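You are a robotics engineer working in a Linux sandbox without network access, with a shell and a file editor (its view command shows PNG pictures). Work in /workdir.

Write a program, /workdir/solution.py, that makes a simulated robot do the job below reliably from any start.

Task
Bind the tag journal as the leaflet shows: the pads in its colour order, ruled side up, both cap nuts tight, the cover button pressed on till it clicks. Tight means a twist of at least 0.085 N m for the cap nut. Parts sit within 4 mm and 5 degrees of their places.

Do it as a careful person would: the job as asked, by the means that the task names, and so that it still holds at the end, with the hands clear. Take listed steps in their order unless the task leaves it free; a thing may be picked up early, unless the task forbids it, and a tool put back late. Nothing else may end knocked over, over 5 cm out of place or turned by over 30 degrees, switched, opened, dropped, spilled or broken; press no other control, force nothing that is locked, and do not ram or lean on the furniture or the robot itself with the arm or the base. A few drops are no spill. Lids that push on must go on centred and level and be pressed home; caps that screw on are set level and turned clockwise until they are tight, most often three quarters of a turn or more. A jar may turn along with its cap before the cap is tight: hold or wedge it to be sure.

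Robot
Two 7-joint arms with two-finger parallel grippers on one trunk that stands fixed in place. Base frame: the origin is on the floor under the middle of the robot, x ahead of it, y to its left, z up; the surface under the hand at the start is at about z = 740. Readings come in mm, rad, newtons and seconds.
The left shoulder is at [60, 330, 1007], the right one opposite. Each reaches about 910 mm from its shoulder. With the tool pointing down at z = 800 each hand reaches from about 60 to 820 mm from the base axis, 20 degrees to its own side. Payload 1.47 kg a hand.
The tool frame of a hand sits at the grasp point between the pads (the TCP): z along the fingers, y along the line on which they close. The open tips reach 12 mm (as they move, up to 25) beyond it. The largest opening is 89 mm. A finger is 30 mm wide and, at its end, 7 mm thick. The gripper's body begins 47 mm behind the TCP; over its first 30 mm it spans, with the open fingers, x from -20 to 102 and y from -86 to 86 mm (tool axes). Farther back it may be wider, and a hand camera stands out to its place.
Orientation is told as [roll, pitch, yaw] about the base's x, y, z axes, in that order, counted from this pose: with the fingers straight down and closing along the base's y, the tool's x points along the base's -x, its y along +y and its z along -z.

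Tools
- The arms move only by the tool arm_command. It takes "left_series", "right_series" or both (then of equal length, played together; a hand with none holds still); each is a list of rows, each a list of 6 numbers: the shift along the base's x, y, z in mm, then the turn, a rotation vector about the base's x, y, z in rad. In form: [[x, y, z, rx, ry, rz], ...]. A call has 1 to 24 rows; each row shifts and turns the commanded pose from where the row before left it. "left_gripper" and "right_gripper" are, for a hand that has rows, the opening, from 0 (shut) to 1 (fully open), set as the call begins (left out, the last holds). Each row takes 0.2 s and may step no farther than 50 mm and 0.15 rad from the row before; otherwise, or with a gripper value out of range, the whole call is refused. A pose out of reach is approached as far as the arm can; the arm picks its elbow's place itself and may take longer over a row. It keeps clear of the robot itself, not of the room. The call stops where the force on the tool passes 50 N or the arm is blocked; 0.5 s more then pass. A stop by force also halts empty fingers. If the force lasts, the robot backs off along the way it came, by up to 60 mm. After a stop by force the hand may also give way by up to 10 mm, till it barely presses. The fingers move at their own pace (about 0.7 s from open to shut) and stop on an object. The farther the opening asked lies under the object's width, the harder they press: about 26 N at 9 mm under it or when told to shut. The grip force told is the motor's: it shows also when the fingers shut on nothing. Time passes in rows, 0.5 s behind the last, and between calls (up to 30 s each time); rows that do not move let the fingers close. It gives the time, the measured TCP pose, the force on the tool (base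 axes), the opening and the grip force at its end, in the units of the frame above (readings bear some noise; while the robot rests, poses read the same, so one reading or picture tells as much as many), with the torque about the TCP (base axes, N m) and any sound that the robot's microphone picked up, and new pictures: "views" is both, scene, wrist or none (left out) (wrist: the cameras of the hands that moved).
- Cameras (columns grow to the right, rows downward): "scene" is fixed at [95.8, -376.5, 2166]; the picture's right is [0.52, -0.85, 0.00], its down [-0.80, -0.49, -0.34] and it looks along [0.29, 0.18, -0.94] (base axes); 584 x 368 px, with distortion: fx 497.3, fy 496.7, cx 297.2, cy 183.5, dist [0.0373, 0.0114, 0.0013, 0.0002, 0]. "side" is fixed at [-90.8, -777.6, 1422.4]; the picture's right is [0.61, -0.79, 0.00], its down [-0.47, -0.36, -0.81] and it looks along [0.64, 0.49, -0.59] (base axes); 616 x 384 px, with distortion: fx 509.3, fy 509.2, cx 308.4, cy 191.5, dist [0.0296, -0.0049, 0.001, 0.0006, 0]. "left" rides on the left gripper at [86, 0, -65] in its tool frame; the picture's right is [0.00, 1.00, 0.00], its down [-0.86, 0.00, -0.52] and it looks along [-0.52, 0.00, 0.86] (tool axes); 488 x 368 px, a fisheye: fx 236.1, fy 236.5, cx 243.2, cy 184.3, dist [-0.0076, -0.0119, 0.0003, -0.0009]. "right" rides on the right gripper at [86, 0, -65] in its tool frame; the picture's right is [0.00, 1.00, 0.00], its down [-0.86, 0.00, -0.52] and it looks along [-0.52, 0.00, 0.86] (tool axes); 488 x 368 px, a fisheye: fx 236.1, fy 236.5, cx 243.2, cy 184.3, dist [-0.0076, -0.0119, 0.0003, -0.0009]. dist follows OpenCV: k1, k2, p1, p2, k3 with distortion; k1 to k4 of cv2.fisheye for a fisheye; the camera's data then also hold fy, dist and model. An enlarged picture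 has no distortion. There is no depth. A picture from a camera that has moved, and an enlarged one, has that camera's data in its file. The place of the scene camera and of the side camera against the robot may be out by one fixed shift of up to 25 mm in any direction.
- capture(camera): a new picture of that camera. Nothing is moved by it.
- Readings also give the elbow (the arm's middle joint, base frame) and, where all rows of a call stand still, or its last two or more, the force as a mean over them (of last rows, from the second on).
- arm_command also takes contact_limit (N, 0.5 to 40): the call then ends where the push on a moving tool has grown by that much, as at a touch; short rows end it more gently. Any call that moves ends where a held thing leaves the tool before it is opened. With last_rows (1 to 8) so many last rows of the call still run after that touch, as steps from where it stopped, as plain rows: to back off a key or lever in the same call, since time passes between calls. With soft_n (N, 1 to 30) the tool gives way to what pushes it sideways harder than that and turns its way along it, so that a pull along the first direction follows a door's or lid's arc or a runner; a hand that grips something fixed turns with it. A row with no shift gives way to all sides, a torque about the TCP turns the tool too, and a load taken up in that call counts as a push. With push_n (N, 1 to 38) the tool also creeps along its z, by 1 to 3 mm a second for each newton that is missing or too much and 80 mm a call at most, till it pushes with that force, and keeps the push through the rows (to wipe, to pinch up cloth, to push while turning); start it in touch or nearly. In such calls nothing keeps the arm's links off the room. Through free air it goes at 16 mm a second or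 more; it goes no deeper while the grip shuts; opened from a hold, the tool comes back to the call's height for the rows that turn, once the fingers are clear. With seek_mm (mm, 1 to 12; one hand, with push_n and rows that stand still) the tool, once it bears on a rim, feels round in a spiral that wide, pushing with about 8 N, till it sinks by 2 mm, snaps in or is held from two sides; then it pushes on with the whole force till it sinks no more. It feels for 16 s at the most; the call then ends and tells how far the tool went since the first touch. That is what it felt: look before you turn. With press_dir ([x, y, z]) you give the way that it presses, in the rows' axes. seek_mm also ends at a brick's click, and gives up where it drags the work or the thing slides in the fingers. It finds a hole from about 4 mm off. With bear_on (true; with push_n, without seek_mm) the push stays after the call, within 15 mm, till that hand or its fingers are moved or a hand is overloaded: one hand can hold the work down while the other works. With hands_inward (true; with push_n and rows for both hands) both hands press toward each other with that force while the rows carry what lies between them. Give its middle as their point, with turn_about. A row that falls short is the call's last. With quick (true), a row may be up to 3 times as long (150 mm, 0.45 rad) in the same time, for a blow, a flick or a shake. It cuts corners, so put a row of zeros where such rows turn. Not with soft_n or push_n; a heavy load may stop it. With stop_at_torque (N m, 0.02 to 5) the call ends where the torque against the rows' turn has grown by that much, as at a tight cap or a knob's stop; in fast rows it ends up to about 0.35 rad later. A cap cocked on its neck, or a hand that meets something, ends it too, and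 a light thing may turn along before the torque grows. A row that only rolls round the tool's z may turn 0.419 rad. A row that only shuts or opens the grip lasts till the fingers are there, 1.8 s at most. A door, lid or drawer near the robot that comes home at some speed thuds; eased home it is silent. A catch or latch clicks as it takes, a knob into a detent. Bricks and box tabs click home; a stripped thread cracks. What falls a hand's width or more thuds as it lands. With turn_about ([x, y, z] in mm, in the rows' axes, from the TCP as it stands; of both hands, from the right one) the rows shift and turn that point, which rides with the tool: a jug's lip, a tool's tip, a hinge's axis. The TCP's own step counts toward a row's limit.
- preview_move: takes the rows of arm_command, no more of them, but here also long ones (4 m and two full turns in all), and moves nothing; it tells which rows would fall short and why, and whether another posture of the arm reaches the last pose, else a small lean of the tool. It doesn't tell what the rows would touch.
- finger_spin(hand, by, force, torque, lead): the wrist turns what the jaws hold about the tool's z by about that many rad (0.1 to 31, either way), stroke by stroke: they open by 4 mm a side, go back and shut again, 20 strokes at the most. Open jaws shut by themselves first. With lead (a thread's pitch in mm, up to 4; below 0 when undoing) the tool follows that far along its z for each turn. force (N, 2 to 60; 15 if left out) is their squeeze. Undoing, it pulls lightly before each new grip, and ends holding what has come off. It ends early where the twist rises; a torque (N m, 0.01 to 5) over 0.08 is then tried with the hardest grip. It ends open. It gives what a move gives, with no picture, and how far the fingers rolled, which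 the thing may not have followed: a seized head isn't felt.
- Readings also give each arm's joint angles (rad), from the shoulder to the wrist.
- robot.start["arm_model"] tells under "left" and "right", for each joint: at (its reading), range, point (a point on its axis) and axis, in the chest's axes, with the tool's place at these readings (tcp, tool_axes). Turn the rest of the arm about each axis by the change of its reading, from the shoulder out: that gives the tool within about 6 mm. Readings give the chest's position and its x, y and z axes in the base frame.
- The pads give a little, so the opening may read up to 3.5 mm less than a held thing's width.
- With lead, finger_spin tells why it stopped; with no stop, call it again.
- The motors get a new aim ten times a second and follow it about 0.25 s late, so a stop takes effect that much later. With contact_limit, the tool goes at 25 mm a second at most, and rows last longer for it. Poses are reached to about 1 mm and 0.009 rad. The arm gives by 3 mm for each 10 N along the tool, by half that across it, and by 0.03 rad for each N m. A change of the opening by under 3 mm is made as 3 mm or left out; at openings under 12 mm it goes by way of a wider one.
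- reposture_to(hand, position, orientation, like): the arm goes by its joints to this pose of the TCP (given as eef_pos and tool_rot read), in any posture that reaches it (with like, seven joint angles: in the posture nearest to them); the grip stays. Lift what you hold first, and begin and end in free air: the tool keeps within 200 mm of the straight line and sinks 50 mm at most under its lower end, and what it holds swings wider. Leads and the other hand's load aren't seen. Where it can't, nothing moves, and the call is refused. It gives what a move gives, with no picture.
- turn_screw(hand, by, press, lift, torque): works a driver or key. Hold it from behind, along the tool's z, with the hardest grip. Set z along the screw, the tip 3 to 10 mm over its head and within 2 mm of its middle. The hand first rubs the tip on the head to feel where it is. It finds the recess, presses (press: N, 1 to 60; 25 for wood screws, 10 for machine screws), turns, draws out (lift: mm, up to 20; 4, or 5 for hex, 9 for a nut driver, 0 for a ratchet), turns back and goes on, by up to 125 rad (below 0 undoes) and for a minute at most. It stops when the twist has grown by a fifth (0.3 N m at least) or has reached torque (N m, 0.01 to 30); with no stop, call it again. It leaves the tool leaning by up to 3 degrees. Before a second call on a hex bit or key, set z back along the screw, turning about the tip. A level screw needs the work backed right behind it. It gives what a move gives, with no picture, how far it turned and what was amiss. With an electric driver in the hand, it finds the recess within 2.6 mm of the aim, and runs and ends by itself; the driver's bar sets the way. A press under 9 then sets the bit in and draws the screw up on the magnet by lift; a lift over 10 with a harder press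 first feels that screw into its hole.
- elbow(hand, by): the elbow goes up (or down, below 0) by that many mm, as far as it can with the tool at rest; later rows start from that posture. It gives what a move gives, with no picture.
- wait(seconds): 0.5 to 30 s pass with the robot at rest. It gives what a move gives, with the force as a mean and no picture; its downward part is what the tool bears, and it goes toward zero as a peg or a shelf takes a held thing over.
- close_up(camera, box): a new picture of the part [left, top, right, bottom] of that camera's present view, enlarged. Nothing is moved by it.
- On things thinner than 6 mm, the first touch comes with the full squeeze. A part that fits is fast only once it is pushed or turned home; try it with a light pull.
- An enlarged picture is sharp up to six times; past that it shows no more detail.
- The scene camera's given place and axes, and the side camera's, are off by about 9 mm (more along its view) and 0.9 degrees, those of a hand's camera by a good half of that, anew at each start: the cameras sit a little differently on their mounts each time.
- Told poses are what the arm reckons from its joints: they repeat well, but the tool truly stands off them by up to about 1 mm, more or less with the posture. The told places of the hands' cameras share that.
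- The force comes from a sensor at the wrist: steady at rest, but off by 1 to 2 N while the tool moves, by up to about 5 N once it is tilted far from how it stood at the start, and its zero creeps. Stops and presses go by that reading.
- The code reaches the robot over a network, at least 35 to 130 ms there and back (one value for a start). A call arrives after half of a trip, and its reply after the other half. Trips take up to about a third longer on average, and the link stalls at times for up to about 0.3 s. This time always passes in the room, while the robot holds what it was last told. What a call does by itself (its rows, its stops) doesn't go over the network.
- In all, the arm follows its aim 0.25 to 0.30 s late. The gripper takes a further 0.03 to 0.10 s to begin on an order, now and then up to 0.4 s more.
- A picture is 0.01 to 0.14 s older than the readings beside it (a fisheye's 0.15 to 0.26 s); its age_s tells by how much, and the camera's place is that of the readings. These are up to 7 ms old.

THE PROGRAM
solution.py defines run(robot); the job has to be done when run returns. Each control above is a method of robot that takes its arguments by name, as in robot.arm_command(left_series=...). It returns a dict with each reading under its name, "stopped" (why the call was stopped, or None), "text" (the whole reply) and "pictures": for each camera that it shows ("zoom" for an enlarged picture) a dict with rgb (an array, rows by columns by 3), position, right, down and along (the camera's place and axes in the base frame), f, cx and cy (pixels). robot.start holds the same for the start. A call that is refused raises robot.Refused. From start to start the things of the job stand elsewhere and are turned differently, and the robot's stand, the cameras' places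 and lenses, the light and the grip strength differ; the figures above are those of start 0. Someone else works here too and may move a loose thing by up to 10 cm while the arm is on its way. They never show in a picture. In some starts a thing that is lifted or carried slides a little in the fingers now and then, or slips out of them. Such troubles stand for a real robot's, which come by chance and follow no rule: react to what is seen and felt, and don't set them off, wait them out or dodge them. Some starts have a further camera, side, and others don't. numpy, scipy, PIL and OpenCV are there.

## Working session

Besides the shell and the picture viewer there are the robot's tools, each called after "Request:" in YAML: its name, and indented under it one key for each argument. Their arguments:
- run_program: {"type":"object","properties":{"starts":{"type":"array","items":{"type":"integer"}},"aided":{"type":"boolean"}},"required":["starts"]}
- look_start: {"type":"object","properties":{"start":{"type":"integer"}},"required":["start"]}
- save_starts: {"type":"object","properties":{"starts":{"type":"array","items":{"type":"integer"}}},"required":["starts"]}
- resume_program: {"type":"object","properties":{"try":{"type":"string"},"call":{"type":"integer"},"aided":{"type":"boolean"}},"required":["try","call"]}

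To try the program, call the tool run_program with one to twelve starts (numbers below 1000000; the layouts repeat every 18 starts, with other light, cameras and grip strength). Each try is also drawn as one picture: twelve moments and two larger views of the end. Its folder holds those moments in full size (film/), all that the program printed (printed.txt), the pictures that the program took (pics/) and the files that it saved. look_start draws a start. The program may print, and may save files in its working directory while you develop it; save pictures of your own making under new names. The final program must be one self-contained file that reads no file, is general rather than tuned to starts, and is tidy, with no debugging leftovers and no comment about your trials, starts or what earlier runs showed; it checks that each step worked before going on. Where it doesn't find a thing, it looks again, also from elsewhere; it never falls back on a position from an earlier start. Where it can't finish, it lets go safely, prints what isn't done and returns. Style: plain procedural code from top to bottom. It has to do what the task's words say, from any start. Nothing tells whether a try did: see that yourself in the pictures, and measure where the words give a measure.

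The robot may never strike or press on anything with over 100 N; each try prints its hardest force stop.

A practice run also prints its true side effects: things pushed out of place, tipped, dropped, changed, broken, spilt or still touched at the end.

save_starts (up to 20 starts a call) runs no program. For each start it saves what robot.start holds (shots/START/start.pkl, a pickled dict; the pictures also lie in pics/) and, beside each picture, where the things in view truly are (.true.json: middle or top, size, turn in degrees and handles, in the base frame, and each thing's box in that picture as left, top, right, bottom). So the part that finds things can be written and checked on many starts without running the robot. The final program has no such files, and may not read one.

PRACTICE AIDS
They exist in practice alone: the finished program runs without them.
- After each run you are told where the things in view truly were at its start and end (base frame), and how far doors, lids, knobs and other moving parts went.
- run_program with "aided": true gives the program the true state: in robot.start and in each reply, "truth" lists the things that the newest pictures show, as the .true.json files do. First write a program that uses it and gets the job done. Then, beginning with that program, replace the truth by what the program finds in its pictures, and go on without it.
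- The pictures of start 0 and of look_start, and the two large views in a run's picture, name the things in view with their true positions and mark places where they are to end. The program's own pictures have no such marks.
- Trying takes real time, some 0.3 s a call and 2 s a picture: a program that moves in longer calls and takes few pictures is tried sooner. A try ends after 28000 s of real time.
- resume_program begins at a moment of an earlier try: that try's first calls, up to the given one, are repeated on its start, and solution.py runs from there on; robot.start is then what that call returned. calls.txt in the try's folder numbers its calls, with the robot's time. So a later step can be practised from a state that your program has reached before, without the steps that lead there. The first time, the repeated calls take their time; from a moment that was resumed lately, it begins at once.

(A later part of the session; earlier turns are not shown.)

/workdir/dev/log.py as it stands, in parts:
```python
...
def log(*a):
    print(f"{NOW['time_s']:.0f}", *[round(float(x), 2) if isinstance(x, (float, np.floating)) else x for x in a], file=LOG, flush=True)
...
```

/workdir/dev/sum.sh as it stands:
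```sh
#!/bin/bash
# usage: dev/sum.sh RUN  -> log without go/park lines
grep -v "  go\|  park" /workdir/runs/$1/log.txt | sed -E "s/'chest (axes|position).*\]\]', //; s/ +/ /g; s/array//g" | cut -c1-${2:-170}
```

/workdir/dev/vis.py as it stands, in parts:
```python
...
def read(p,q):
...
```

```bash
cd /workdir; sed -n 880,1333p dev/sol.py
```

```text
        twist = wrap(grasp[3] - bearing(hand, grasp))
        grasp[3] = bearing(hand, grasp) + twist
        plain = tilt == 0 and ahead == usual and not askew
        direct = plain and hand == "right" and (kind in HOLES or kind in RIMS)
        crowded = blocked(ground, grasp, width + 12) ** (0.5 if length == width else 1)
        cost = (risk(hand, grasp, width + 12) + strain(hand, lifted(hand, grasp)) + 2 * tilt + 0.1 * abs(twist)
                + askew * (1 + 2 * abs(np.sin(2 * turn))) + (not plain) + (not direct) + (hand == "left")
                + 13 * crowded + abs(ahead) / 200 + rolled)
        yield cost, hand, grasp, kind, turned if length == width and not askew else pose, direct


def way_out(kind, part, ground):
    """The shift that takes a part to the freest place near by, with room for the fingers."""
    length, width, _ = SIZES[kind]
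    points, options = ground[::2, ::2], []
    x, y, _ = np.moveaxis(local(np.r_[part[:4], 0, 0], points), -1, 0)
    outside = (np.abs(x) > length / 2 + 4) | (np.abs(y) > width / 2 + 4)
    weight = (points[..., 2] > 0) * outside + 3 * (beside_journal(points) < 20) * (length != width)
    for distance, angle in itertools.product((18, 30, 45, 60, 80), np.radians(np.arange(0, 360, 22.5))):
        dx, dy = distance * np.cos(angle), distance * np.sin(angle)
        covered = [(np.abs(x - k * dx) < length / 2) & (np.abs(y - k * dy) < width / 2) for k in np.linspace(0.2, 1, 5)]
        if length == width:
            cost = 30 * np.any(covered, 0) + 2 * (np.hypot(x - dx, y - dy) < width / 2 + 20)
        else:
            fingers = (np.abs(x - dx) < 26) & (np.abs(y - dy) < width / 2 + 22)
            cost = 3 * fingers + np.any(covered, 0) + covered[-1]
        shift = np.r_[axes([0, 0, 0, part[3], 0, 0]) @ [dx, dy, 0], 0, 0, 0]
        options.append(((weight * cost).sum() + distance + max(0, part[0] - 700) * shift[0] / 20, shift))
    return min(options, key=lambda option: option[0])[1]


def draw_clear(robot, kind, part, ground):
    """Slide a part away from what keeps the fingers from its sides, with shut fingers on its middle."""
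    options, shift = [], way_out(kind, part, ground)
    for hand, tilt, turn in itertools.product(SHOULDERS, (0, 0.45, 0.75, 1), np.linspace(-1.6, 1.6, 9)):
        pose = compose(np.r_[part[:3], bearing(hand, part) + turn, tilt, 0], np.r_[15 * (tilt > 0), 0, tip(0), 0, 0, 0])
        cost = sum(risk(hand, stop, 0) + 10 * blocked(ground, stop, 0) * (kind not in HOLES)
                   for stop in (pose, pose + shift))
        options.append((cost + tilt + abs(turn) / 10 + (hand == "left"), hand, pose))
    cost, hand, pose = min(options, key=lambda option: option[0])
    if cost == np.inf:
        raise Setback("it is out of reach")
    travel(robot, hand, raised(pose, 40), 0)
    go(robot, hand, raised(pose, -15), touch=4)
    if told(hand)[2] > pose[2] + 7:
        raise Setback("the fingers do not get down to it")
    rows = [[0.0] * 6] * 2 + [(shift / 16).tolist()] * 16
    note(hand, robot.arm_command(**{hand + "_series": rows}, push_n=6, press_dir=[0, 0, -1]))
    log("draw", pose, shift, told(hand), NOW["stopped"])  # dev
    go(robot, hand, raised(AIM[hand], 30))


def push_along(robot, kind, part, ground):
    """Push a plate lengthwise on its rest, so that one end comes to stand out from its neighbour."""
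    length, width, height = SIZES[kind]
    options = []
    for hand, side, turn in itertools.product(SHOULDERS, (-1, 1), (0, np.pi)):
        twist = wrap(part[3] + turn - bearing(hand, part))
        end = np.r_[place(part, [-side * length / 2, 0, -height]), bearing(hand, part) + twist, 0, 0]
        along = side * np.r_[np.cos(part[3]), np.sin(part[3]), 0, 0, 0, 0]
        pose, grasp = raised(end - 21 * along, tip(24)), raised(end + (length + 12) * along, tip(width))
        cost = (risk(hand, pose, 24) + risk(hand, grasp, width + 12) + 0.1 * abs(twist) + (hand == "left")
                + 10 * blocked(ground, pose, 24) + 20 * blocked(ground, grasp, width + 12))
        options.append((cost, hand, pose, along))
    cost, hand, pose, along = min(options, key=lambda option: option[0])
    if cost == np.inf:
        raise Setback("it is out of reach")
    travel(robot, hand, raised(pose, 40), 24, still=1)
    go(robot, hand, pose, touch=4)
    log("push along", pose, along[:2], cost, told(hand)[2] - pose[2])  # dev
    go(robot, hand, raised(AIM[hand] + 31 * along, 0.5), touch=8)
    go(robot, hand, AIM[hand] - 4 * along, raised(AIM[hand] - 4 * along, 30))


def make_room(robot, kind, part, ground):
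    """Shift a part that the fingers cannot get round."""
    on_rest = kind in ("pad", "cover") and part[2] > TABLE + 12 and beside_journal(part[:3]) > 60
    (push_along if on_rest else draw_clear)(robot, kind, part, ground)


def pick_up(robot, hand, kind, pose, grasp):
    """Close the fingers on a part. Gives False where they are stopped on their way down to it."""
    width = SIZES[kind][1]
    FAILED.append(grasp)
    travel(robot, hand, raised(grasp, 50), width + 12, still=1)
    go(robot, hand, grasp, touch=5)
    short = told(hand)[2] - grasp[2]
    if short < 2.5 or kind not in HOLES:
        go(robot, hand, raised(AIM[hand], 1.0 * (short > 1.5)), width=width - 9, still=4)
    log("pick", kind, hand, grasp, short, NOW[hand + "_width"])  # dev
    if abs(NOW[hand + "_width"] - width) > 3.5:
        go(robot, hand, width=max(width + 12, NOW[hand + "_width"] + 4), still=3)
        go(robot, hand, raised(AIM[hand], 30))
        if short > (1 if kind in ("pad", "cover") else 4):
            return False
        raise Setback("the fingers did not close on it")
    FAILED.pop()
    HELD[hand] = kind, compose(inverse(told(hand)), pose)
    return True


def holds(hand):
    return hand in HELD and NOW[hand + "_width"] > SIZES[HELD[hand][0]][1] - 4


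def let_go(robot, hand):
    go(robot, hand, raised(AIM[hand], 0.5))
    go(robot, hand, width=NOW[hand + "_width"] + 10, still=3)
    del HELD[hand]
    go(robot, hand, raised(AIM[hand], 25))
    go(robot, hand, lifted(hand, AIM[hand]), width=OPEN)


def put_aside(robot, hand):
    """Set the held part down on a free part of the table, tipping a toppled nut over. Gives its pose there."""
    kind, held = HELD[hand]
    tilt = np.clip(-held[4] * np.cos(held[3]), -0.3, 1.1)
    if kind.endswith(" nut") and abs(wrap(held[3])) + abs(held[4]) < 0.15:
        tilt = 1.1
    points, busy = clutter([440, -100], 240, 4)
    room = cv2.distanceTransform(np.pad(~busy, 1).astype(np.uint8), cv2.DIST_L2, 5)[1:-1, 1:-1] * 4
    lowest = 15 * np.sin(abs(tilt)) + tip(SIZES[kind][1]) * np.cos(tilt)
    wanted = min(room.max(), 100 if SIZES[kind][0] > 100 or tilt > 1 else 60)
    options = []
    for point, gap in zip(points[::5, ::5].reshape(-1, 3), room[::5, ::5].ravel()):
        for heading in (-1.9, -1.4, -0.7, 0, 0.7, 1.4) if gap > 0.6 * wanted else ():
            pose = np.r_[point[:2], TABLE + lowest, heading, tilt, 0]
            pose[:2] -= (axes(pose) @ held[:3])[:2]
            lie = wrap(heading + held[3] - (kind == "crosswise strip") * np.pi / 2)
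            cost = (risk(hand, pose, 60) + strain("right", np.r_[pose[:3], lie, 0, 0])
                    + 2 * (kind.endswith("strip") and abs(lie) > 1.2)
                    + max(0, wanted - gap) / 10 + np.linalg.norm(pose[:2] - AIM[hand][:2]) / 400
                    + (hand == "left") * max(0, -40 - point[1]) / 20 + max(0, 340 - point[0]) / 40
                    + 0.4 * abs(abs(heading - bearing(hand, point)) - 1.3 * (tilt > 0.2)) + is_near(pose, FAILED, 30))
            options.append((cost, pose))
    _, pose = min(options, key=lambda option: option[0])
    FAILED.append(pose)
    travel(robot, hand, raised(pose, 30), still=1)
    go(robot, hand, raised(pose, -2), touch=4)
    log("aside", hand, pose, told(hand)[2] - pose[2])  # dev
    FAILED.pop()
    let_go(robot, hand)
    return compose(pose, held)


def turn_over(robot, hand, button):
    """Turn an upturned button in two quarter turns, taking a new hold while it stands on its edge."""
    hold, options = np.r_[10.5, 0, tip(22) - 4, 0, 0, 0], []
    for turn in (-1.9, -1.3, -0.7, 0.7, 1.3, 1.9):
        steep, level = (compose(np.r_[button[:2], TABLE + height, bearing(hand, button) + turn, tilt, 0], hold)
                        for height, tilt in ((6.5, 1.1), (11.5, -0.3)))
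        options.append((risk(hand, steep, 34) + risk(hand, level, 34), steep, level))
    _, steep, level = min(options, key=lambda option: option[0])
    for rise in (0, 4.5):
        if not pick_up(robot, hand, "upturned button", button, raised(steep, rise)):
            raise Setback("it could not be turned over")
        travel(robot, hand, raised(level, 15), still=1)
        go(robot, hand, raised(level, -2), touch=3)
        log("turn over", told(hand) - level, NOW[hand + "_width"])  # dev
        let_go(robot, hand)


def true_up(held):
    """Correct the right camera, and the places measured with it, by a plate that seems off the jaws' centre line."""
    lens = LENS["right"]
    looks = lens["looks"] + 1
    shift = -(held[1] + held[3] * (lens["position"][0] - held[0])) / looks
    change = np.r_[[0, shift, 0] @ lens["axes"], [0, 0, -held[3] / looks] @ lens["axes"]]
    LENS["right"] = dict(remounted(lens, change), error=lens["error"] + change, looks=looks)
    SCENE["journal"][1] += shift
    SCENE["cradle"][1] += shift
    log("true up", looks, shift)  # dev


def in_hand(robot):
    """Look how the part sits in the right hand, where it may have slid."""
    kind, expected = HELD["right"]
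    plate, hand, line = kind in HOLES, told("right"), outline(kind)
    if plate:
        x, y, _ = place(expected, line[:, :3]).T
        line = line[(x > 25) | (np.abs(y) < 24) & (x > -15)]
    pose = compose(hand, expected)
    pic = picture(robot, "right", place(pose, [HOLES.get(kind, 0), 0, 0]), 40 if plate else 20)
    fits = []
    for x, z, tilt in ((0, 0, 0), (0, -4, 0), (0, 4, 0), (5, 0, 0), (-5, 0, 0), (0, 0, 0.1), (0, 0, -0.1)):
        fits.append(fit([pic], line, compose(pose, np.r_[x, 0, z, 0, tilt, 0]), [2, 2, 2, 0.03 * plate, 0.1, 0.02],
                        4 if plate else 2, SIZES[kind][2] * plate))
        if fits[-1][1] > 0.75:
            break
    pose, agree, _ = max(fits, key=lambda result: result[1])
    held = compose(inverse(hand), pose)
    log("in hand", kind, held, held - expected, np.array([f[1] for f in fits]))  # dev
    if agree < 0.6 or abs(held[4]) > (0.3 if plate else 0.15):
        raise Setback("it does not sit in the fingers as it should")
    HELD["right"] = kind, held
    if kind in ("pad", "cover") and agree > 0.75:
        true_up(held)


def bring_over(robot, target, point, pin_top):
    """Carry the held part to where the given point of its underside is a little above the pins."""
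    kind, held = HELD["right"]
    above = compose(raised(target, pin_top + 15 - place(target, point)[2]), inverse(held * BETWEEN_JAWS))
    if kind in ("pad", "cover") and beside_journal(AIM["right"][:3]) > 0:
        travel(robot, "right", above - np.r_[160 * axes(target)[:, 0], 0, 0, 0], still=0)
    travel(robot, "right", above)


def set_on(robot, target, point, pin_top):
    """Line the held part up with the pins, most exactly at the given point of its underside, and lower it.

    Gives how far above the target it comes to bear, or minus infinity if it meets nothing.
    """
    hover = raised(target, pin_top + 5 - place(target, point)[2])
    kind, held = HELD["right"][0], HELD["right"][1] * BETWEEN_JAWS
    if kind in RIMS:
        held = np.r_[place(held, point) - point, 0, 0, 0]
    for _ in range(5):
        go(robot, "right", compose(hover, inverse(held)))
        reached = compose(told("right"), held)
        miss = place(reached, point) - place(target, point)
        if np.linalg.norm(miss[:2]) < 0.35 and abs(reached[3] - target[3]) < 0.012:
            break
    log("line up", miss, reached[3:] - target[3:])  # dev
    go(robot, "right", raised(AIM["right"], -miss[2] - 5), still=0, touch=4)
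    height = (place(compose(told("right"), held), point) - place(target, point))[2]
    log("lower", height, NOW["stopped"] is not None)  # dev
    return height if NOW["stopped"] else -np.inf


# The steps of the leaflet

def seat(kind):
    """The pose that the next plate has when it is threaded on the posts."""
    return compose(SCENE["journal"], np.r_[-HOLES[kind], 0, SIZES[kind][2], 0, 0, 0])


def is_seated(kind, pose):
    holes = [[HOLES[kind], y, 0] for y in (-18, 18)]
    miss = place(pose, holes) - place(seat(kind), holes)
    return np.abs(miss[:, :2]).max() < 2.5 and np.abs(miss[:, 2]).max() < 4


def thread_plate(robot, kind):
    """Lower a pad, the cover or the strip over the posts and let go."""
    between_holes = np.array([HOLES[kind], 0, -SIZES[kind][2]])
    for nudge in NUDGES:
        bring_over(robot, seat(kind), between_holes, POST_TOP)
        in_hand(robot)
        height = set_on(robot, seat(kind) + [*nudge, 0, 0, 0, 0], between_holes, POST_TOP)
        if -5 < height < POST_TOP - SCENE["journal"][2] - 5:
            return let_go(robot, "right")
        find_posts(robot)
    raise Setback("its holes do not go over the posts")


def is_astray():
    """Whether the journal has ridden up out of its cradle."""
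    off = SCENE["journal"] - SCENE["cradle"]
    return np.linalg.norm(off[:2]) > 2 or abs(off[3]) > 0.04


def square_up(robot):
    """Close the jaws on the sides of the stack, so that its plates lie straight, and ease it into its cradle."""
    grasp, home = (np.r_[place(pose, [-62, 0, 0])[:2], BOARD_TOP + 3 + tip(56), pose[3], 0, 0]
                   for pose in (SCENE["journal"], SCENE["cradle"]))
    travel(robot, "right", raised(grasp, 75), 78, still=1)
    go(robot, "right", grasp, touch=5)
    go(robot, "right", width=53, still=4)
    log("square", grasp, told("right"), NOW["right_width"], NOW["right_wrist_force"])  # dev
    if is_astray():
        home[2] = AIM["right"][2]
        go(robot, "right", home + np.sign(home - grasp) * [1.8, 1.2, 0, 0.01, 0, 0], touch=15)
        go(robot, "right", home)
        SCENE["journal"][[0, 1, 3]] = SCENE["cradle"][[0, 1, 3]]
    go(robot, "right", width=78, still=3)


def set_nut(robot, post):
    """Stand the held cap nut on its post and press it down lightly, feeling for the thread if it bears too high."""
    target, mouth = np.r_[post[:2], POST_TOP - 4 + 13, 0, 0, 0], np.array([0, 0, -13])
    bring_over(robot, target, mouth, POST_TOP)
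    in_hand(robot)
    height = set_on(robot, target, mouth, POST_TOP)
    if height < -5:
        post[:] = find_pin(robot, "post", post, 5)
        raise Setback("it does not meet its post")
    before = AIM["right"]  # dev
    feel = {"seek_mm": 4} if height > 1.3 else {}
    note("right", robot.arm_command(right_series=[[0.0] * 6] * 6, push_n=5, **feel))
    log("nut pushed", feel, told("right") - before, NOW["right_wrist_force"], height)  # dev
    go(robot, "right", width=22, still=3)
    del HELD["right"]


def spin_nut(robot, grasp, turn, twist):
    """Turn a nut clockwise, by so much at the most. Tells whether it has reached the twist."""
    go(robot, "right", np.r_[grasp[:3], AIM["right"][3], 0, 0], width=22)
    stopped = note("right", robot.finger_spin(hand="right", by=turn, force=15, torque=twist, lead=0.8))["stopped"] or ""
    log("spin", twist, told("right"), NOW["right_grip_force"], NOW["text"].split("\n")[-3:])  # dev
    if "on nothing" in stopped or NOW["right_width"] < 16:
        raise Setback("the fingers lost it")
    return "torque asked for" in stopped


def tighten_nut(robot, post):
    """Screw the nut on its post down till it is tight, and look that it sits on the strip."""
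    down = np.r_[post[:2], SCENE["journal"][2] + 13, 0, 0, 0]
    grasp = raised(down, 4 - 13 + tip(14))
    if np.linalg.norm(AIM["right"][:3] - grasp[:3]) > 15:
        travel(robot, "right", raised(grasp, 30), 26, still=1)
        go(robot, "right", grasp, touch=5)
    if not any(spin_nut(robot, grasp, 12, TIGHT) for _ in range(8)):
        raise Setback("it does not get tight")
    spin_nut(robot, grasp, 2, SNUG)
    go(robot, "right", np.r_[post[:2], down[2] + 20, AIM["right"][3], 0, 0], width=26, still=4)
    pic = picture(robot, "right", down[:3], 20)
    fits = [fit([pic], outline("nut"), raised(down, rise), [1, 1, 4, 0, 0, 0], 2) for rise in (-4, -1.5, 1)]
    pose, agree, _ = max(fits, key=lambda result: result[1])
    log("seated nut", pose - down, np.array([f[1] for f in fits]))  # dev
    if agree < 0.5 or pose[2] > down[2] + 2.5:
        raise Setback("it is not down on the strip")
    CAPPED.append(post)


def press_button(robot, stud):
    """Press the held button on the cover's stud till it clicks, or else holds against a light pull."""
    target, socket = np.r_[stud[:2], stud[2] - 3 + 8.5, 0, 0, 0], np.array([0, 0, -8.5])
    bring_over(robot, target, socket, stud[2] + 1)
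    if set_on(robot, target, socket, stud[2] + 1) < -5:
        stud[:] = find_pin(robot, "stud", stud, 8)
        raise Setback("it does not meet the stud")
    heard = NOW["text"]
    for push in ({"push_n": 13}, {"push_n": 20, "seek_mm": 5}, {"push_n": 30}):
        heard += note("right", robot.arm_command(right_series=[[0.0] * 6] * 8, **push))["text"]
        log("push", push, told("right"), NOW["text"].split("\n")[-2:])  # dev
        if re.search("heard:.*(snap|click)", heard):
            return let_go(robot, "right")
    pressed = AIM["right"]
    go(robot, "right", raised(pressed, 23), still=4)
    log("pull", NOW["right_wrist_force"])  # dev
    if NOW["right_wrist_force"][2] > -2.5:
        raise Setback("it does not click")
    go(robot, "right", pressed, touch=8)
    let_go(robot, "right")


def find_target(robot, kind):
    """Measure what the next part goes on: both posts, the next bare post or the stud."""
    if kind == "button":
        return find_pin(robot, "stud", place(SCENE["journal"], [-97, 0, -1]), 8)
    if not CAPPED:
        find_posts(robot)
    if kind == "nut":
        square_up(robot)
        return find_post(robot, -18 if CAPPED else 18)


def fit_part(robot, part, pin):
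    """Fetch a part, by way of the table in front if the right hand cannot take it as it is, and put it on."""
    for _ in range(8):
        joints = NOW["right_joint angles"]
        if abs(joints[0]) > 1.6 or joints[5] < 0:
            park(robot, "right")
        if is_astray() and SCENE["journal"][2] > BOARD_TOP:
            square_up(robot)
            find_posts(robot)
        kind, pose, pic = locate(robot, part)
        if kind in HOLES and is_seated(kind, pose):
            log("seated", kind, pose - seat(kind))  # dev
            SCENE["journal"][2] += SIZES[kind][2]
            return
        if kind == "nut" and np.linalg.norm(pose[:2] - pin[:2]) < 6:
            return tighten_nut(robot, np.r_[pose[:2], pin[2]])
        ground = relief(pic, kind, pose)
        cost, hand, grasp, kind, pose, direct = min(grasps(kind, pose, ground), key=lambda option: option[0])
        log("grasp", kind, cost, hand, grasp, direct)  # dev
        if cost > (10 if kind.endswith(tuple(HOLES)) else 25):
            make_room(robot, kind, pose, ground)
            continue
        if not pick_up(robot, hand, kind, pose, grasp):
            if beside_journal(pose[:3]) > 0:
                make_room(robot, kind, pose, ground)
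            raise Setback("something is in the fingers' way")
        if not direct:
            LEADS[part[0]][0] = put_aside(robot, hand)
            if kind == "upturned button":
                turn_over(robot, hand, LEADS[part[0]][0])
            park(robot, hand)
        elif kind in HOLES:
            thread_plate(robot, kind)
            LEADS[part[0]][0] = seat(kind)
        elif kind == "button":
            return press_button(robot, pin)
        else:
            set_nut(robot, pin)
            LEADS[part[0]][0] = np.r_[pin, 0, 0, 0]
            return tighten_nut(robot, pin)
    raise Setback("it could not be brought to its place")


def clear_hands(robot, name):
    """Put down what is held, note where a part was left or lost, and take the hands away."""
    for hand in SHOULDERS:
        try:
            if holds(hand):
                LEADS[name].insert(0, put_aside(robot, hand))
        finally:
            if hand in HELD and not holds(hand):
                LEADS[name].insert(0, AIM[hand])
                del HELD[hand]
            if hand not in HELD and NOW[hand + "_grip_force"] > 3:
                go(robot, hand, width=NOW[hand + "_width"] + 10, still=3)
            park(robot, hand)


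def persist(robot, name, step, *arguments):
    """Try a step till it works, getting the hands clear after each setback."""
    LEADS.setdefault(name, [])
    for attempt in range(16):
        try:
            if attempt:
                clear_hands(robot, name)
            return step(robot, *arguments)
        except (Setback, robot.Refused, ValueError) as setback:
            print(f"{name}: {setback}")
            log("SETBACK", name, setback)  # dev
    raise Setback(name)


def run(robot):
    for hand in SHOULDERS:
        note(hand, robot.start)
        lens = prepared(robot.start["pictures"][hand])
        LENS[hand] = dict(lens, position=local(AIM[hand], lens["position"]), axes=axes(AIM[hand]).T @ lens["axes"],
                          error=np.zeros(6), looks=0)
    todo = [("pads", "pad", None), ("cover", "cover", RED), ("strip", "strip", BLACK),
            ("first cap nut", "nut", BRASS), ("second cap nut", "nut", BRASS), ("button", "button", None)]
    try:
        persist(robot, "start", clear_hands, "start")
        todo[:1] = persist(robot, "looking round", get_ready)
        while todo:
            name, kind, _ = todo[0]
            checkpoint(todo)  # dev
            pin = persist(robot, name, find_target, kind)
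            persist(robot, name, fit_part, todo[0], pin)
            del todo[0]
        print("The journal is bound.")
    except Setback:
        print("Not done:", ", ".join(name for name, _, _ in todo))
    try:
        persist(robot, "end", clear_hands, "end")
    except Setback:
        print("The hands could not be taken clear.")
```

```bash
cd /workdir; ls runs | tail -30; cat dev/s.sh dev/g.sh dev/ok.sh dev/at.sh dev/mk.sh; ls runs/064_*4012*
```

```text
056_start4011
057_start4000
058_start1812
058_start2016
058_start2020
058_start2032
058_start3013
058_start4000
059_start4000
059_start4001
059_start4003
060_start4000
061_start4000
062_start4000
063_start4000
063_start4001
063_start4003
063_start4005
064_start4012
064_start4013
064_start4014
064_start4015
064_start4016
064_start4017
064_start4018
064_start4019
064_start4020
064_start4021
064_start4022
064_start4023
#!/bin/bash
# usage: dev/s.sh RUN t0 t1 [width] -> short log in a time window
/workdir/dev/sum.sh $1 200 | awk -v a=$2 -v b=$3 '$1>=a && $1<=b' | grep -v "facing\|pin post\|journal\|blob\|line up\|ends" | sed 's/\. /  /g; s/ -0\b/ 0/g; s/\([0-9][0-9]\)\.[0-9]*/\1/g; s/[][(),]/ /g; s/  */ /g' | cut -c1-${4:-120}
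#!/bin/bash
# usage: dev/g.sh RUN t0 t1 -> log with moves in a time window
awk -v a=$2 -v b=$3 '$1>=a && $1<=b' /workdir/runs/$1/log.txt | grep -v "facing\|pin post\|journal\|blob\|ends" | sed -E 's/(go (right|left) \[[^]]*\]) \[[^]]*\]/\1/; s/(park (right|left)).*/\1/; s/None//; s/stopped in row [0-9]+ \((right|left) hand\): the force on the tool changed.*was asked[^[]*/TOUCH/' | sed 's/\. /  /g; s/ -0\b/ 0/g; s/[][(),]/ /g; s/  */ /g' | cut -c1-${4:-140}
#!/bin/bash
# usage: dev/ok.sh NNN -> what each try printed
for d in /workdir/runs/$1_start*; do echo "$(basename $d): $(tr '\n' '|' < $d/printed.txt | cut -c1-${2:-330})"; done
#!/bin/bash
# usage: dev/at.sh RUN "part name" -> call number at that checkpoint
t=$(grep "PART $2" /workdir/runs/$1/log.txt | head -1 | cut -d' ' -f1)
awk -v t=$t '$2>t-1.2 && $2<t+1.2' /workdir/runs/$1/calls.txt
#!/bin/bash
# usage: dev/mk.sh RUN "part name" [count]  -> solution.py that resumes at that part
cd /workdir; cat dev/x_resume.py > tmp/x.py
printf 'def run(robot):\n    run_from(robot, "%s", "%s", %s)\n' "$1" "$2" "${3:-99}" >> tmp/x.py
dev/build.sh dev tmp/x.py
calls.txt
film
film.png
kept.pkl
log.txt
pics
printed.txt
solution.py
state.pkl
survey.pkl
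```

```bash
cd /workdir; dev/ok.sh 064; grep -n "PART\|square\|seated\|SETBACK" runs/064_start4012/log.txt | cut -c1-200
```

```text
064_start4012: The journal is bound.|
064_start4013: first cap nut: the fingers did not close on it|second cap nut: it does not sit in the fingers as it should|The journal is bound.|
064_start4014: pad 2: stopped in row 5 (right hand): the held thing left the tool|first cap nut: the fingers did not close on it|second cap nut: a pose is out of reach|second cap nut: stopped in row 5 (right hand): the held thing left the tool|button: stopped in row 7 (right hand): the held thing left the tool|The journal is bound.|
064_start4015: strip: the fingers did not close on it|strip: the fingers did not close on it|strip: stopped in row 4 (right hand): the held thing left the tool|The journal is bound.|
064_start4016: pad 1: stopped in row 13 (right hand): the held thing left the tool|pad 4: stopped in row 6 (right hand): the held thing left the tool|pad 4: something is in the fingers' way|pad 4: stopped in row 3 (right hand): the held thing left the tool|first cap nut: stopped in row 10 (right hand): the held thing left the tool|The journal 
064_start4017: The journal is bound.|
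064_start4018: The journal is bound.|
064_start4019: The journal is bound.|
064_start4020: pad 5: stopped in row 15 (right hand): the held thing left the tool|pad 5: stopped in row 5 (right hand): the held thing left the tool|strip: the fingers did not close on it|strip: stopped in row 9 (right hand): the held thing left the tool|second cap nut: stopped in row 4 (left hand): the held thing left the tool|The journal is
064_start4021: pad 1: stopped in row 6 (right hand): the held thing left the tool|pad 4: stopped in row 7 (right hand): the held thing left the tool|pad 4: stopped in row 10 (right hand): the held thing left the tool|pad 5: stopped in row 6 (right hand): the held thing left the tool|pad 7: stopped in row 6 (right hand): the held thing left the
064_start4022: strip: the fingers did not close on it|first cap nut: the fingers did not close on it|The journal is bound.|
064_start4023: second cap nut: it does not sit in the fingers as it should|The journal is bound.|
47:124 PART pad 1
80:163 seated pad [ 0.42 -0.06 -1.31 -0.   -0.01 -0.  ]
81:163 PART pad 2
116:202 seated pad [-0.34  0.12 -1.62 -0.   -0.   -0.01]
117:202 PART pad 3
148:237 seated pad [-0.13 -0.26 -1.35  0.    0.   -0.  ]
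149:237 PART pad 4
184:279 seated pad [ 0.02  0.01 -1.41 -0.    0.01 -0.  ]
185:279 PART pad 5
220:320 seated pad [-0.09 -0.14 -1.19  0.    0.   -0.01]
221:320 PART pad 6
252:353 seated pad [ 0.23  0.28 -1.72  0.    0.01  0.  ]
253:353 PART pad 7
288:390 seated pad [ 0.7  -0.39 -1.4   0.   -0.01 -0.02]
289:390 PART cover
324:429 seated cover [-0.25  0.05 -1.84  0.   -0.   -0.  ]
325:429 PART strip
382:513 seated strip [ 0.44  0.38 -1.94 -0.    0.   -0.03]
383:513 PART first cap nut
392:527 square [ 566.21 -149.55  780.88    0.      0.      0.  ] [ 566.3 -149.8  781.4    0.    -0.    -0. ] 56.0 [-0.9, 0.3, -0.2]
427:737 seated nut [-0.81 -0.04 -1.63  0.    0.    0.  ] [0.48 0.88 0.45]
428:737 PART second cap nut
432:748 square [ 566.21 -149.55  780.88    0.      0.      0.  ] [ 565.7 -149.5  781.4    0.     0.     0. ] 56.0 [-1.1, 0.0, 0.6]
473:964 seated nut [-0.15  0.3  -1.47  0.    0.    0.  ] [0.43 0.93 0.93]
474:964 PART button
```

```bash
cd /workdir; cat > dev/stud.py <<'E'
import re,sys,glob,numpy as np
def nums(s): return [float(x) for x in re.findall(r'-?\d+\.?\d*(?:e-?\d+)?',s)]
for d in sys.argv[1:]:
    try: L=open(d+'/log.txt').read().split('\n')
    except: continue
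    J=None;out=[]
    for l in L:
        if ' journal [' in l: J=nums(l.split('journal',1)[1])
        if 'seated cover' in l: out.append('cover '+l.split('cover')[1].strip())
        if 'seated strip' in l: out.append('strip '+l.split('strip')[1].strip())
        if 'pin stud' in l:
            p=nums(l.split('stud',1)[1]); out.append('stud dy %.1f dx %.1f (J h %.3f)'%(p[1]-J[1],p[0]-J[0],J[3]))
    print(d[5:], re.sub(r' +',' ',' | '.join(out)))
E
python3 dev/stud.py runs/064_* runs/050_* runs/058_*; sed -n 383,440p runs/064_start4012/log.txt | cut -c1-170
```

```text
064_start4012 cover [-0.25 0.05 -1.84 0. -0. -0. ] | strip [ 0.44 0.38 -1.94 -0. 0. -0.03] | stud dy -4.4 dx -97.8 (J h 0.000) | stud dy -4.4 dx -97.7 (J h 0.000)
064_start4013 cover [ 0.18 -0.29 -1.91 0. 0. 0. ] | strip [-0.33 0.62 -1.91 -0. 0. -0.02] | stud dy 1.0 dx -97.4 (J h -0.000)
064_start4014 cover [ 0.32 -0.57 -2.39 0.01 -0. -0.01] | strip [ 0.32 -0.05 -3.14 0. 0. -0.04] | stud dy 0.1 dx -96.8 (J h -0.010)
064_start4015 cover [-0.82 -0.45 -1.5 -0.01 -0. 0. ] | strip [ 0.09 -0.18 -1.38 0. 0. -0.01] | stud dy 0.2 dx -98.4 (J h 0.000)
064_start4016 cover [ 0.57 0.65 -2.11 -0. 0. 0. ] | strip [ 0.56 0.3 -2.52 0. 0. -0.06] | stud dy 0.4 dx -97.6 (J h -0.000)
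064_start4017 cover [-0.3 0.54 -2.3 -0. -0. 0. ] | strip [ 0.26 0.49 -2.27 -0.01 0. -0.04] | stud dy 0.1 dx -98.3 (J h -0.010)
064_start4018 cover [-0.2 0.61 -1.95 0. 0. 0. ] | strip [-0.13 0.31 -2.79 -0. 0. -0.03] | stud dy 0.7 dx -98.2 (J h 0.010)
064_start4019 cover [-0.46 0.49 -1.47 0. 0. -0. ] | strip [-1.16 0.41 -2.4 0.01 0. -0.03] | stud dy 1.3 dx -96.4 (J h -0.010)
064_start4020 cover [-0.25 0.63 -1. -0. -0. 0. ] | strip [-0.54 0.45 -2.59 -0. 0. -0. ] | stud dy -0.7 dx -96.5 (J h 0.010)
064_start4021 cover [ 0.91 -0.05 -1. 0. 0. 0. ] | strip [ 0.47 0.38 -1.65 -0.01 0. -0.02] | stud dy 0.9 dx -97.9 (J h -0.000)
064_start4022 cover [-0.49 0.11 -2.65 0. -0. -0. ] | strip [ 0.45 0.65 -2.87 -0. 0. -0.01] | stud dy 0.1 dx -97.6 (J h 0.000)
064_start4023 cover [-0.72 -0.63 -2.21 -0. 0. 0. ] | strip [-0.63 0.24 -2.59 0. 0. -0.02] | stud dy 0.9 dx -97.9 (J h -0.000)
050_start2028 cover [-0.44 -0.43 -1.45 0. 0. 0. ] | strip [ 0.22 -0.5 -1.94 -0. 0. -0.02] | stud dy -0.5 dx -97.8 (J h -0.010)
050_start2029 cover [-0.53 0.37 -1.93 0.01 -0. 0. ] | strip [-0.68 0.56 -1.19 0.01 0. -0.01] | stud dy 0.0 dx -98.7 (J h 0.000)
050_start2030 cover [ 0.17 -0.51 -1.45 -0.01 -0. -0. ] | strip [ 0.48 0.31 -1.8 -0.01 0. -0.02] | stud dy 1.2 dx -97.1 (J h -0.000)
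050_start2031 cover [-0.13 0.86 -1.48 0. 0.01 0. ] | strip [ 0.27 0.23 -0.67 0.01 0. -0. ] | stud dy 1.3 dx -98.6 (J h -0.000)
050_start2032 cover [-0.3 -0.13 -1.89 -0.01 -0. 0. ] | strip [ 0.55 -0.11 -2.86 -0.01 0. -0.02] | stud dy 0.6 dx -97.5 (J h 0.000)
050_start2033 cover [ 0.78 0.41 -2.3 0. 0. -0. ] | strip [ 0.22 1. -1.84 0. 0. -0.04] | stud dy 1.2 dx -98.0 (J h 0.000)
050_start3004 cover [ 0.38 0.04 -1.34 0. 0. 0. ] | strip [-0.31 0.63 -0.52 0.01 0. -0.02] | stud dy 0.0 dx -97.1 (J h 0.000)
050_start3013 cover [-0.97 0.7 -1.49 -0.01 0.01 -0.01] | strip [ 0.16 0.8 -1.95 -0.01 0. -0.03] | stud dy 1.4 dx -98.0 (J h 0.010)
050_start3015 cover [-0.06 0.21 -1.9 0. 0. -0. ] | strip [-0.38 -0.06 -1.34 0.01 0. -0.02] | stud dy 3.5 dx -97.4 (J h -0.010)
050_start3016 cover [-0.55 -0.36 -2.22 0. -0. 0. ] | strip [ 0.14 0.89 -1.55 0.01 0. -0.01] | stud dy -1.2 dx -98.2 (J h 0.010)
050_start3017 cover [-0.16 -0.13 -2.24 0.01 0. 0. ] | strip [ 0.27 -0.65 -2.81 -0. 0. -0.02] | stud dy 1.4 dx -97.4 (J h -0.010)
050_start3020 cover [ 0.29 0.17 -2.41 -0. -0. 0.01] | strip [ 0.32 -0. -2.73 -0.01 0. -0.03] | stud dy -0.4 dx -98.5 (J h -0.000)
058_start1812 cover [ 0.67 0.65 -2.07 -0. -0. 0.01] | strip [ 0.25 -0.11 -2.43 -0.01 0. -0.03] | stud dy 1.1 dx -96.9 (J h -0.010)
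058_start2016 cover [ 0.84 -0.09 -2.17 0. 0. -0. ] | strip [ 0.19 -0.09 -2.33 -0. 0. -0.04] | stud dy 0.9 dx -97.2 (J h -0.010)
058_start2020 cover [ 0.22 0.21 -1.89 -0. -0. 0. ] | strip [ 0.68 0.01 -2.63 -0. 0. -0.02] | stud dy 0.8 dx -96.9 (J h -0.010)
058_start2032 cover [-0.8 -1.08 -1.3 -0. -0. -0.01] | strip [-0.31 0.07 -1.62 -0. 0. -0.03] | stud dy 0.4 dx -97.4 (J h 0.000)
058_start3013 cover [-0.27 -0.39 -1.74 0. 0. -0. ] | strip [ 0.33 0.18 -2.22 -0.01 0. -0.04] | stud dy 0.4 dx -97.0 (J h 0.000)
058_start4000 cover [-0.47 0.98 -2.09 0. -0. 0.01] | strip [ 0.25 0.4 -3.11 -0. 0. -0.02] | stud dy 0.0 dx -97.5 (J h 0.010)
513 PART first cap nut
516   go right [ 537.8  -164.3   878.7     0.01   -0.     -0.  ] [-0.06  0.24  0.41  2.03 -0.12  0.9   0.42] 88.8 [-0.3, 0.2, -0.2] None []
516 pin post [ 628.22 -167.64  813.  ] 0.95 1.0
518   go right [ 537.9 -127.3  879.4   -0.     0.     0. ] [ 0.    0.28  0.43  1.98 -0.15  0.91  0.51] 88.8 [-0.4, 0.3, -0.3] None []
518 pin post [ 628.21 -131.43  813.  ] 0.96 1.0
518 journal [ 628.21 -149.53  807.      0.      0.      0.  ] 36.21
520   go right [ 566.4 -149.6  855.9   -0.    -0.    -0. ] [-0.01  0.38  0.39  1.92 -0.18  0.89  0.47] 78.1 [-0.5, 0.4, -0.3] None []
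525   go right [ 566.3 -150.   781.1    0.    -0.    -0. ] [ 0.02  0.51  0.34  1.96 -0.25  0.72  0.51] 78.1 [-0.8, 0.4, -0.3] None []
527   go right [ 566.3 -149.8  781.4    0.    -0.    -0. ] [ 0.02  0.51  0.34  1.96 -0.25  0.72  0.51] 56.0 [-0.9, 0.3, -0.2] None []
527 square [ 566.21 -149.55  780.88    0.      0.      0.  ] [ 566.3 -149.8  781.4    0.    -0.    -0. ] 56.0 [-0.9, 0.3, -0.2]
528   go right [ 566.4 -149.8  781.4    0.    -0.    -0. ] [ 0.02  0.51  0.34  1.96 -0.25  0.72  0.51] 78.4 [-0.7, 0.3, -0.3] None []
531   go right [ 537.9 -128.2  878.     0.    -0.    -0. ] [ 0.02  0.28  0.41  1.98 -0.14  0.91  0.5 ] 78.4 [-0.7, 0.3, -0.2] None []
531 pin post [ 628.11 -131.59  813.  ] 0.93 1.0
537   go right [ 603.3  -306.6   832.2     0.04    0.25    0.  ] [-0.26  0.31  0.3   2.17 -0.2   0.43  0.15] 88.5 [-0.4, 0.5, 0.2] None []
537 inspect first cap nut [ 675.82 -306.26  748.  ] [array([ 676.82, -307.26,  748.  ,    0.  ,    0.82])]
540   go right [ 588.3  -257.9   831.2     0.04    0.25    0.  ] [-0.17  0.28  0.31  2.21 -0.25  0.42  0.29] 88.5 [-0.4, 0.6, 0.1] None []
540 blob 6.55
540 blob 6.79
540 stance nut 0.0 0.11 [ 677.16 -307.08  753.72    0.      0.      0.  ]
540 measure nut [ 677.12 -307.04  752.02    0.      0.      0.  ] [1.]
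540 grasp nut 0.0 right [ 677.12 -307.04  769.27   -0.     -0.      0.  ] True
543   go right [ 677.  -307.   819.4   -0.     0.     0. ] [-0.17  0.67  0.26  1.55 -0.2   0.94  0.16] 26.0 [-0.7, 0.3, 0.1] None []
547   go right [ 677.5 -307.1  769.9   -0.     0.     0. ] [-0.18  0.76  0.27  1.57 -0.24  0.85  0.19] 26.0 [-0.6, 0.2, -0.1] None []
549   go right [ 677.5 -307.1  770.    -0.     0.    -0. ] [-0.18  0.76  0.27  1.57 -0.24  0.85  0.18] 14.0 [-0.8, 0.1, -0.2] None []
549 pick nut right [ 677.12 -307.04  769.27   -0.     -0.      0.  ] 0.63 14.0
552   go right [ 628.3 -131.8  859.6   -0.     0.    -0. ] [ 0.07  0.57  0.33  1.61 -0.21  1.    0.47] 14.0 [-0.4, 0.1, -0.1] None []
552 in hand nut [ -0.4    0.1  -17.66   0.    -0.    -0.  ] [ 0.01  0.04 -0.66 -0.    0.   -0.  ] [0.9]
553   go right [ 628.4 -131.7  851.3   -0.     0.    -0. ] [ 0.07  0.58  0.33  1.61 -0.22  0.98  0.47] 14.0 [-0.8, 0.2, -0.4] None []
553 line up [-0.06 -0.1   9.64] [-0.  0. -0.]
555   go right [ 628.4 -131.5  841.2    0.     0.     0. ] [ 0.07  0.59  0.33  1.62 -0.22  0.96  0.47] 14.0 [-0.4, 0.0, 0.5] stopped in row 5 (right hand): the force on t
555 lower -0.46 True
557 nut pushed {} [ 0.1  0.2 -0.1  0.   0.   0. ] [-3.1, -1.1, 5.2] -0.46
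558   go right [ 628.4 -131.4  841.2    0.     0.     0. ] [ 0.07  0.59  0.33  1.62 -0.22  0.96  0.47] 22.1 [-0.7, -0.1, 0.1] None []
560   go right [ 628.  -131.5  833.9    0.     0.     0. ] [ 0.07  0.6   0.32  1.63 -0.22  0.94  0.47] 22.1 [-0.6, 0.0, 0.2] None []
611 spin 0.1 [ 628.8  -132.4   832.5    -2.57   -0.      0.  ] 0.1 ['chest axes: [[1.0, 0.0, 0.0], [0.0, 1.0, 0.0], [0.0, 0.0, 1.0]]', 'fingers rolled: 12.008', 'strokes:
612   go right [ 627.8  -132.2   835.6    -2.57    0.     -0.  ] [ 0.62  0.61 -0.36  1.62  0.25  0.96  2.76] 21.6 [-0.8, 0.0, 0.0] None []
659 spin 0.1 [ 628.5  -131.8   833.8    -2.01   -0.01   -0.  ] 0.1 ['chest axes: [[1.0, 0.0, 0.0], [0.0, 1.0, 0.0], [0.0, 0.0, 1.0]]', 'fingers rolled: 12.008', 'strokes:
660   go right [ 628.4  -131.5   836.     -2.01    0.      0.  ] [ 0.57  0.6  -0.29  1.62  0.2   0.95  2.22] 22.1 [-0.9, 0.1, 0.3] None []
707 spin 0.1 [ 627.4  -131.6   834.3    -1.45   -0.01   -0.01] 0.1 ['chest axes: [[1.0, 0.0, 0.0], [0.0, 1.0, 0.0], [0.0, 0.0, 1.0]]', 'fingers rolled: 12.008', 'strokes:
708   go right [ 628.6  -131.7   836.9    -1.45   -0.      0.  ] [ 0.5   0.59 -0.2   1.62  0.13  0.94  1.7 ] 22.1 [-1.1, 0.4, 0.1] None []
722 spin 0.1 [ 628.3  -132.7   836.7    -1.39   -0.     -0.  ] 0.0 ['fingers rolled: 0.82', 'strokes: 2', 'stopped: the twist at the wrist rose to the torque asked for']
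723   go right [ 628.2  -131.6   836.6    -1.39   -0.     -0.  ] [ 0.49  0.59 -0.18  1.62  0.13  0.94  1.65] 22.1 [-1.1, 0.3, 0.3] None []
735 spin 0.15 [ 628.3  -131.6   836.5    -1.64   -0.      0.  ] 0.1 ['fingers rolled: 0.017', 'strokes: 2', 'stopped: the twist at the wrist rose to the torque asked for'
737   go right [ 628.5  -131.6   839.9    -1.64   -0.      0.  ] [ 0.52  0.58 -0.23  1.62  0.16  0.95  1.88] 26.0 [-1.2, 0.7, 0.2] None []
737 seated nut [-0.81 -0.04 -1.63  0.    0.    0.  ] [0.48 0.88 0.45]
737 PART second cap nut
741   go right [ 566.  -149.4  855.4    0.     0.    -0. ] [ 0.33  0.35  0.01  1.93 -0.01  0.87  0.35] 77.6 [-1.4, 0.3, 0.3] None []
746   go right [ 565.7 -149.4  781.     0.     0.    -0. ] [ 0.33  0.48  0.01  1.97 -0.02  0.69  0.35] 77.6 [-1.0, 0.3, 0.3] None []
748   go right [ 565.7 -149.5  781.4    0.     0.     0. ] [ 0.33  0.48  0.01  1.97 -0.01  0.69  0.35] 56.0 [-1.1, 0.0, 0.6] None []
748 square [ 566.21 -149.55  780.88    0.      0.      0.  ] [ 565.7 -149.5  781.4    0.     0.     0. ] 56.0 [-1.1, 0.0, 0.6]
749   go right [ 565.6 -149.6  781.4    0.     0.     0. ] [ 0.33  0.48  0.01  1.97 -0.01  0.69  0.35] 78.4 [-1.2, 0.4, 0.3] None []
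752   go right [ 538.1 -164.1  878.8    0.     0.    -0. ] [ 0.32  0.22  0.02  2.04 -0.01  0.89  0.34] 78.4 [-1.3, 0.2, 0.2] None []
752 pin post [ 627.09 -168.18  813.  ] 0.95 1.0
758   go right [ 603.5  -305.8   831.2     0.04    0.25    0.  ] [ 0.11  0.3  -0.07  2.17  0.05  0.42 -0.03] 88.5 [-0.7, 0.5, 0.7] None []
758 inspect second cap nut [ 675.82 -306.26  748.  ] []
762   go right [535.1  -32.4  831.7   -0.22   0.25   0.  ] [ 0.6   0.38  0.    2.02 -0.32  0.61  1.07] 88.5 [-0.7, 0.5, 0.3] None []
762 inspect second cap nut [604.17 -50.51 748.  ] [array([604.17, -51.51, 748.  ,   0.  ,   0.82]), array([ 515.17, -112.51,  759.  ,    0.  ,    0.24])]
766   go right [503.   -44.5  831.6    0.47   0.25   0.  ] [ 0.43  0.25  0.14  2.24 -0.15  0.41  0.22] 88.5 [-0.9, 0.7, 0.8] None []
```

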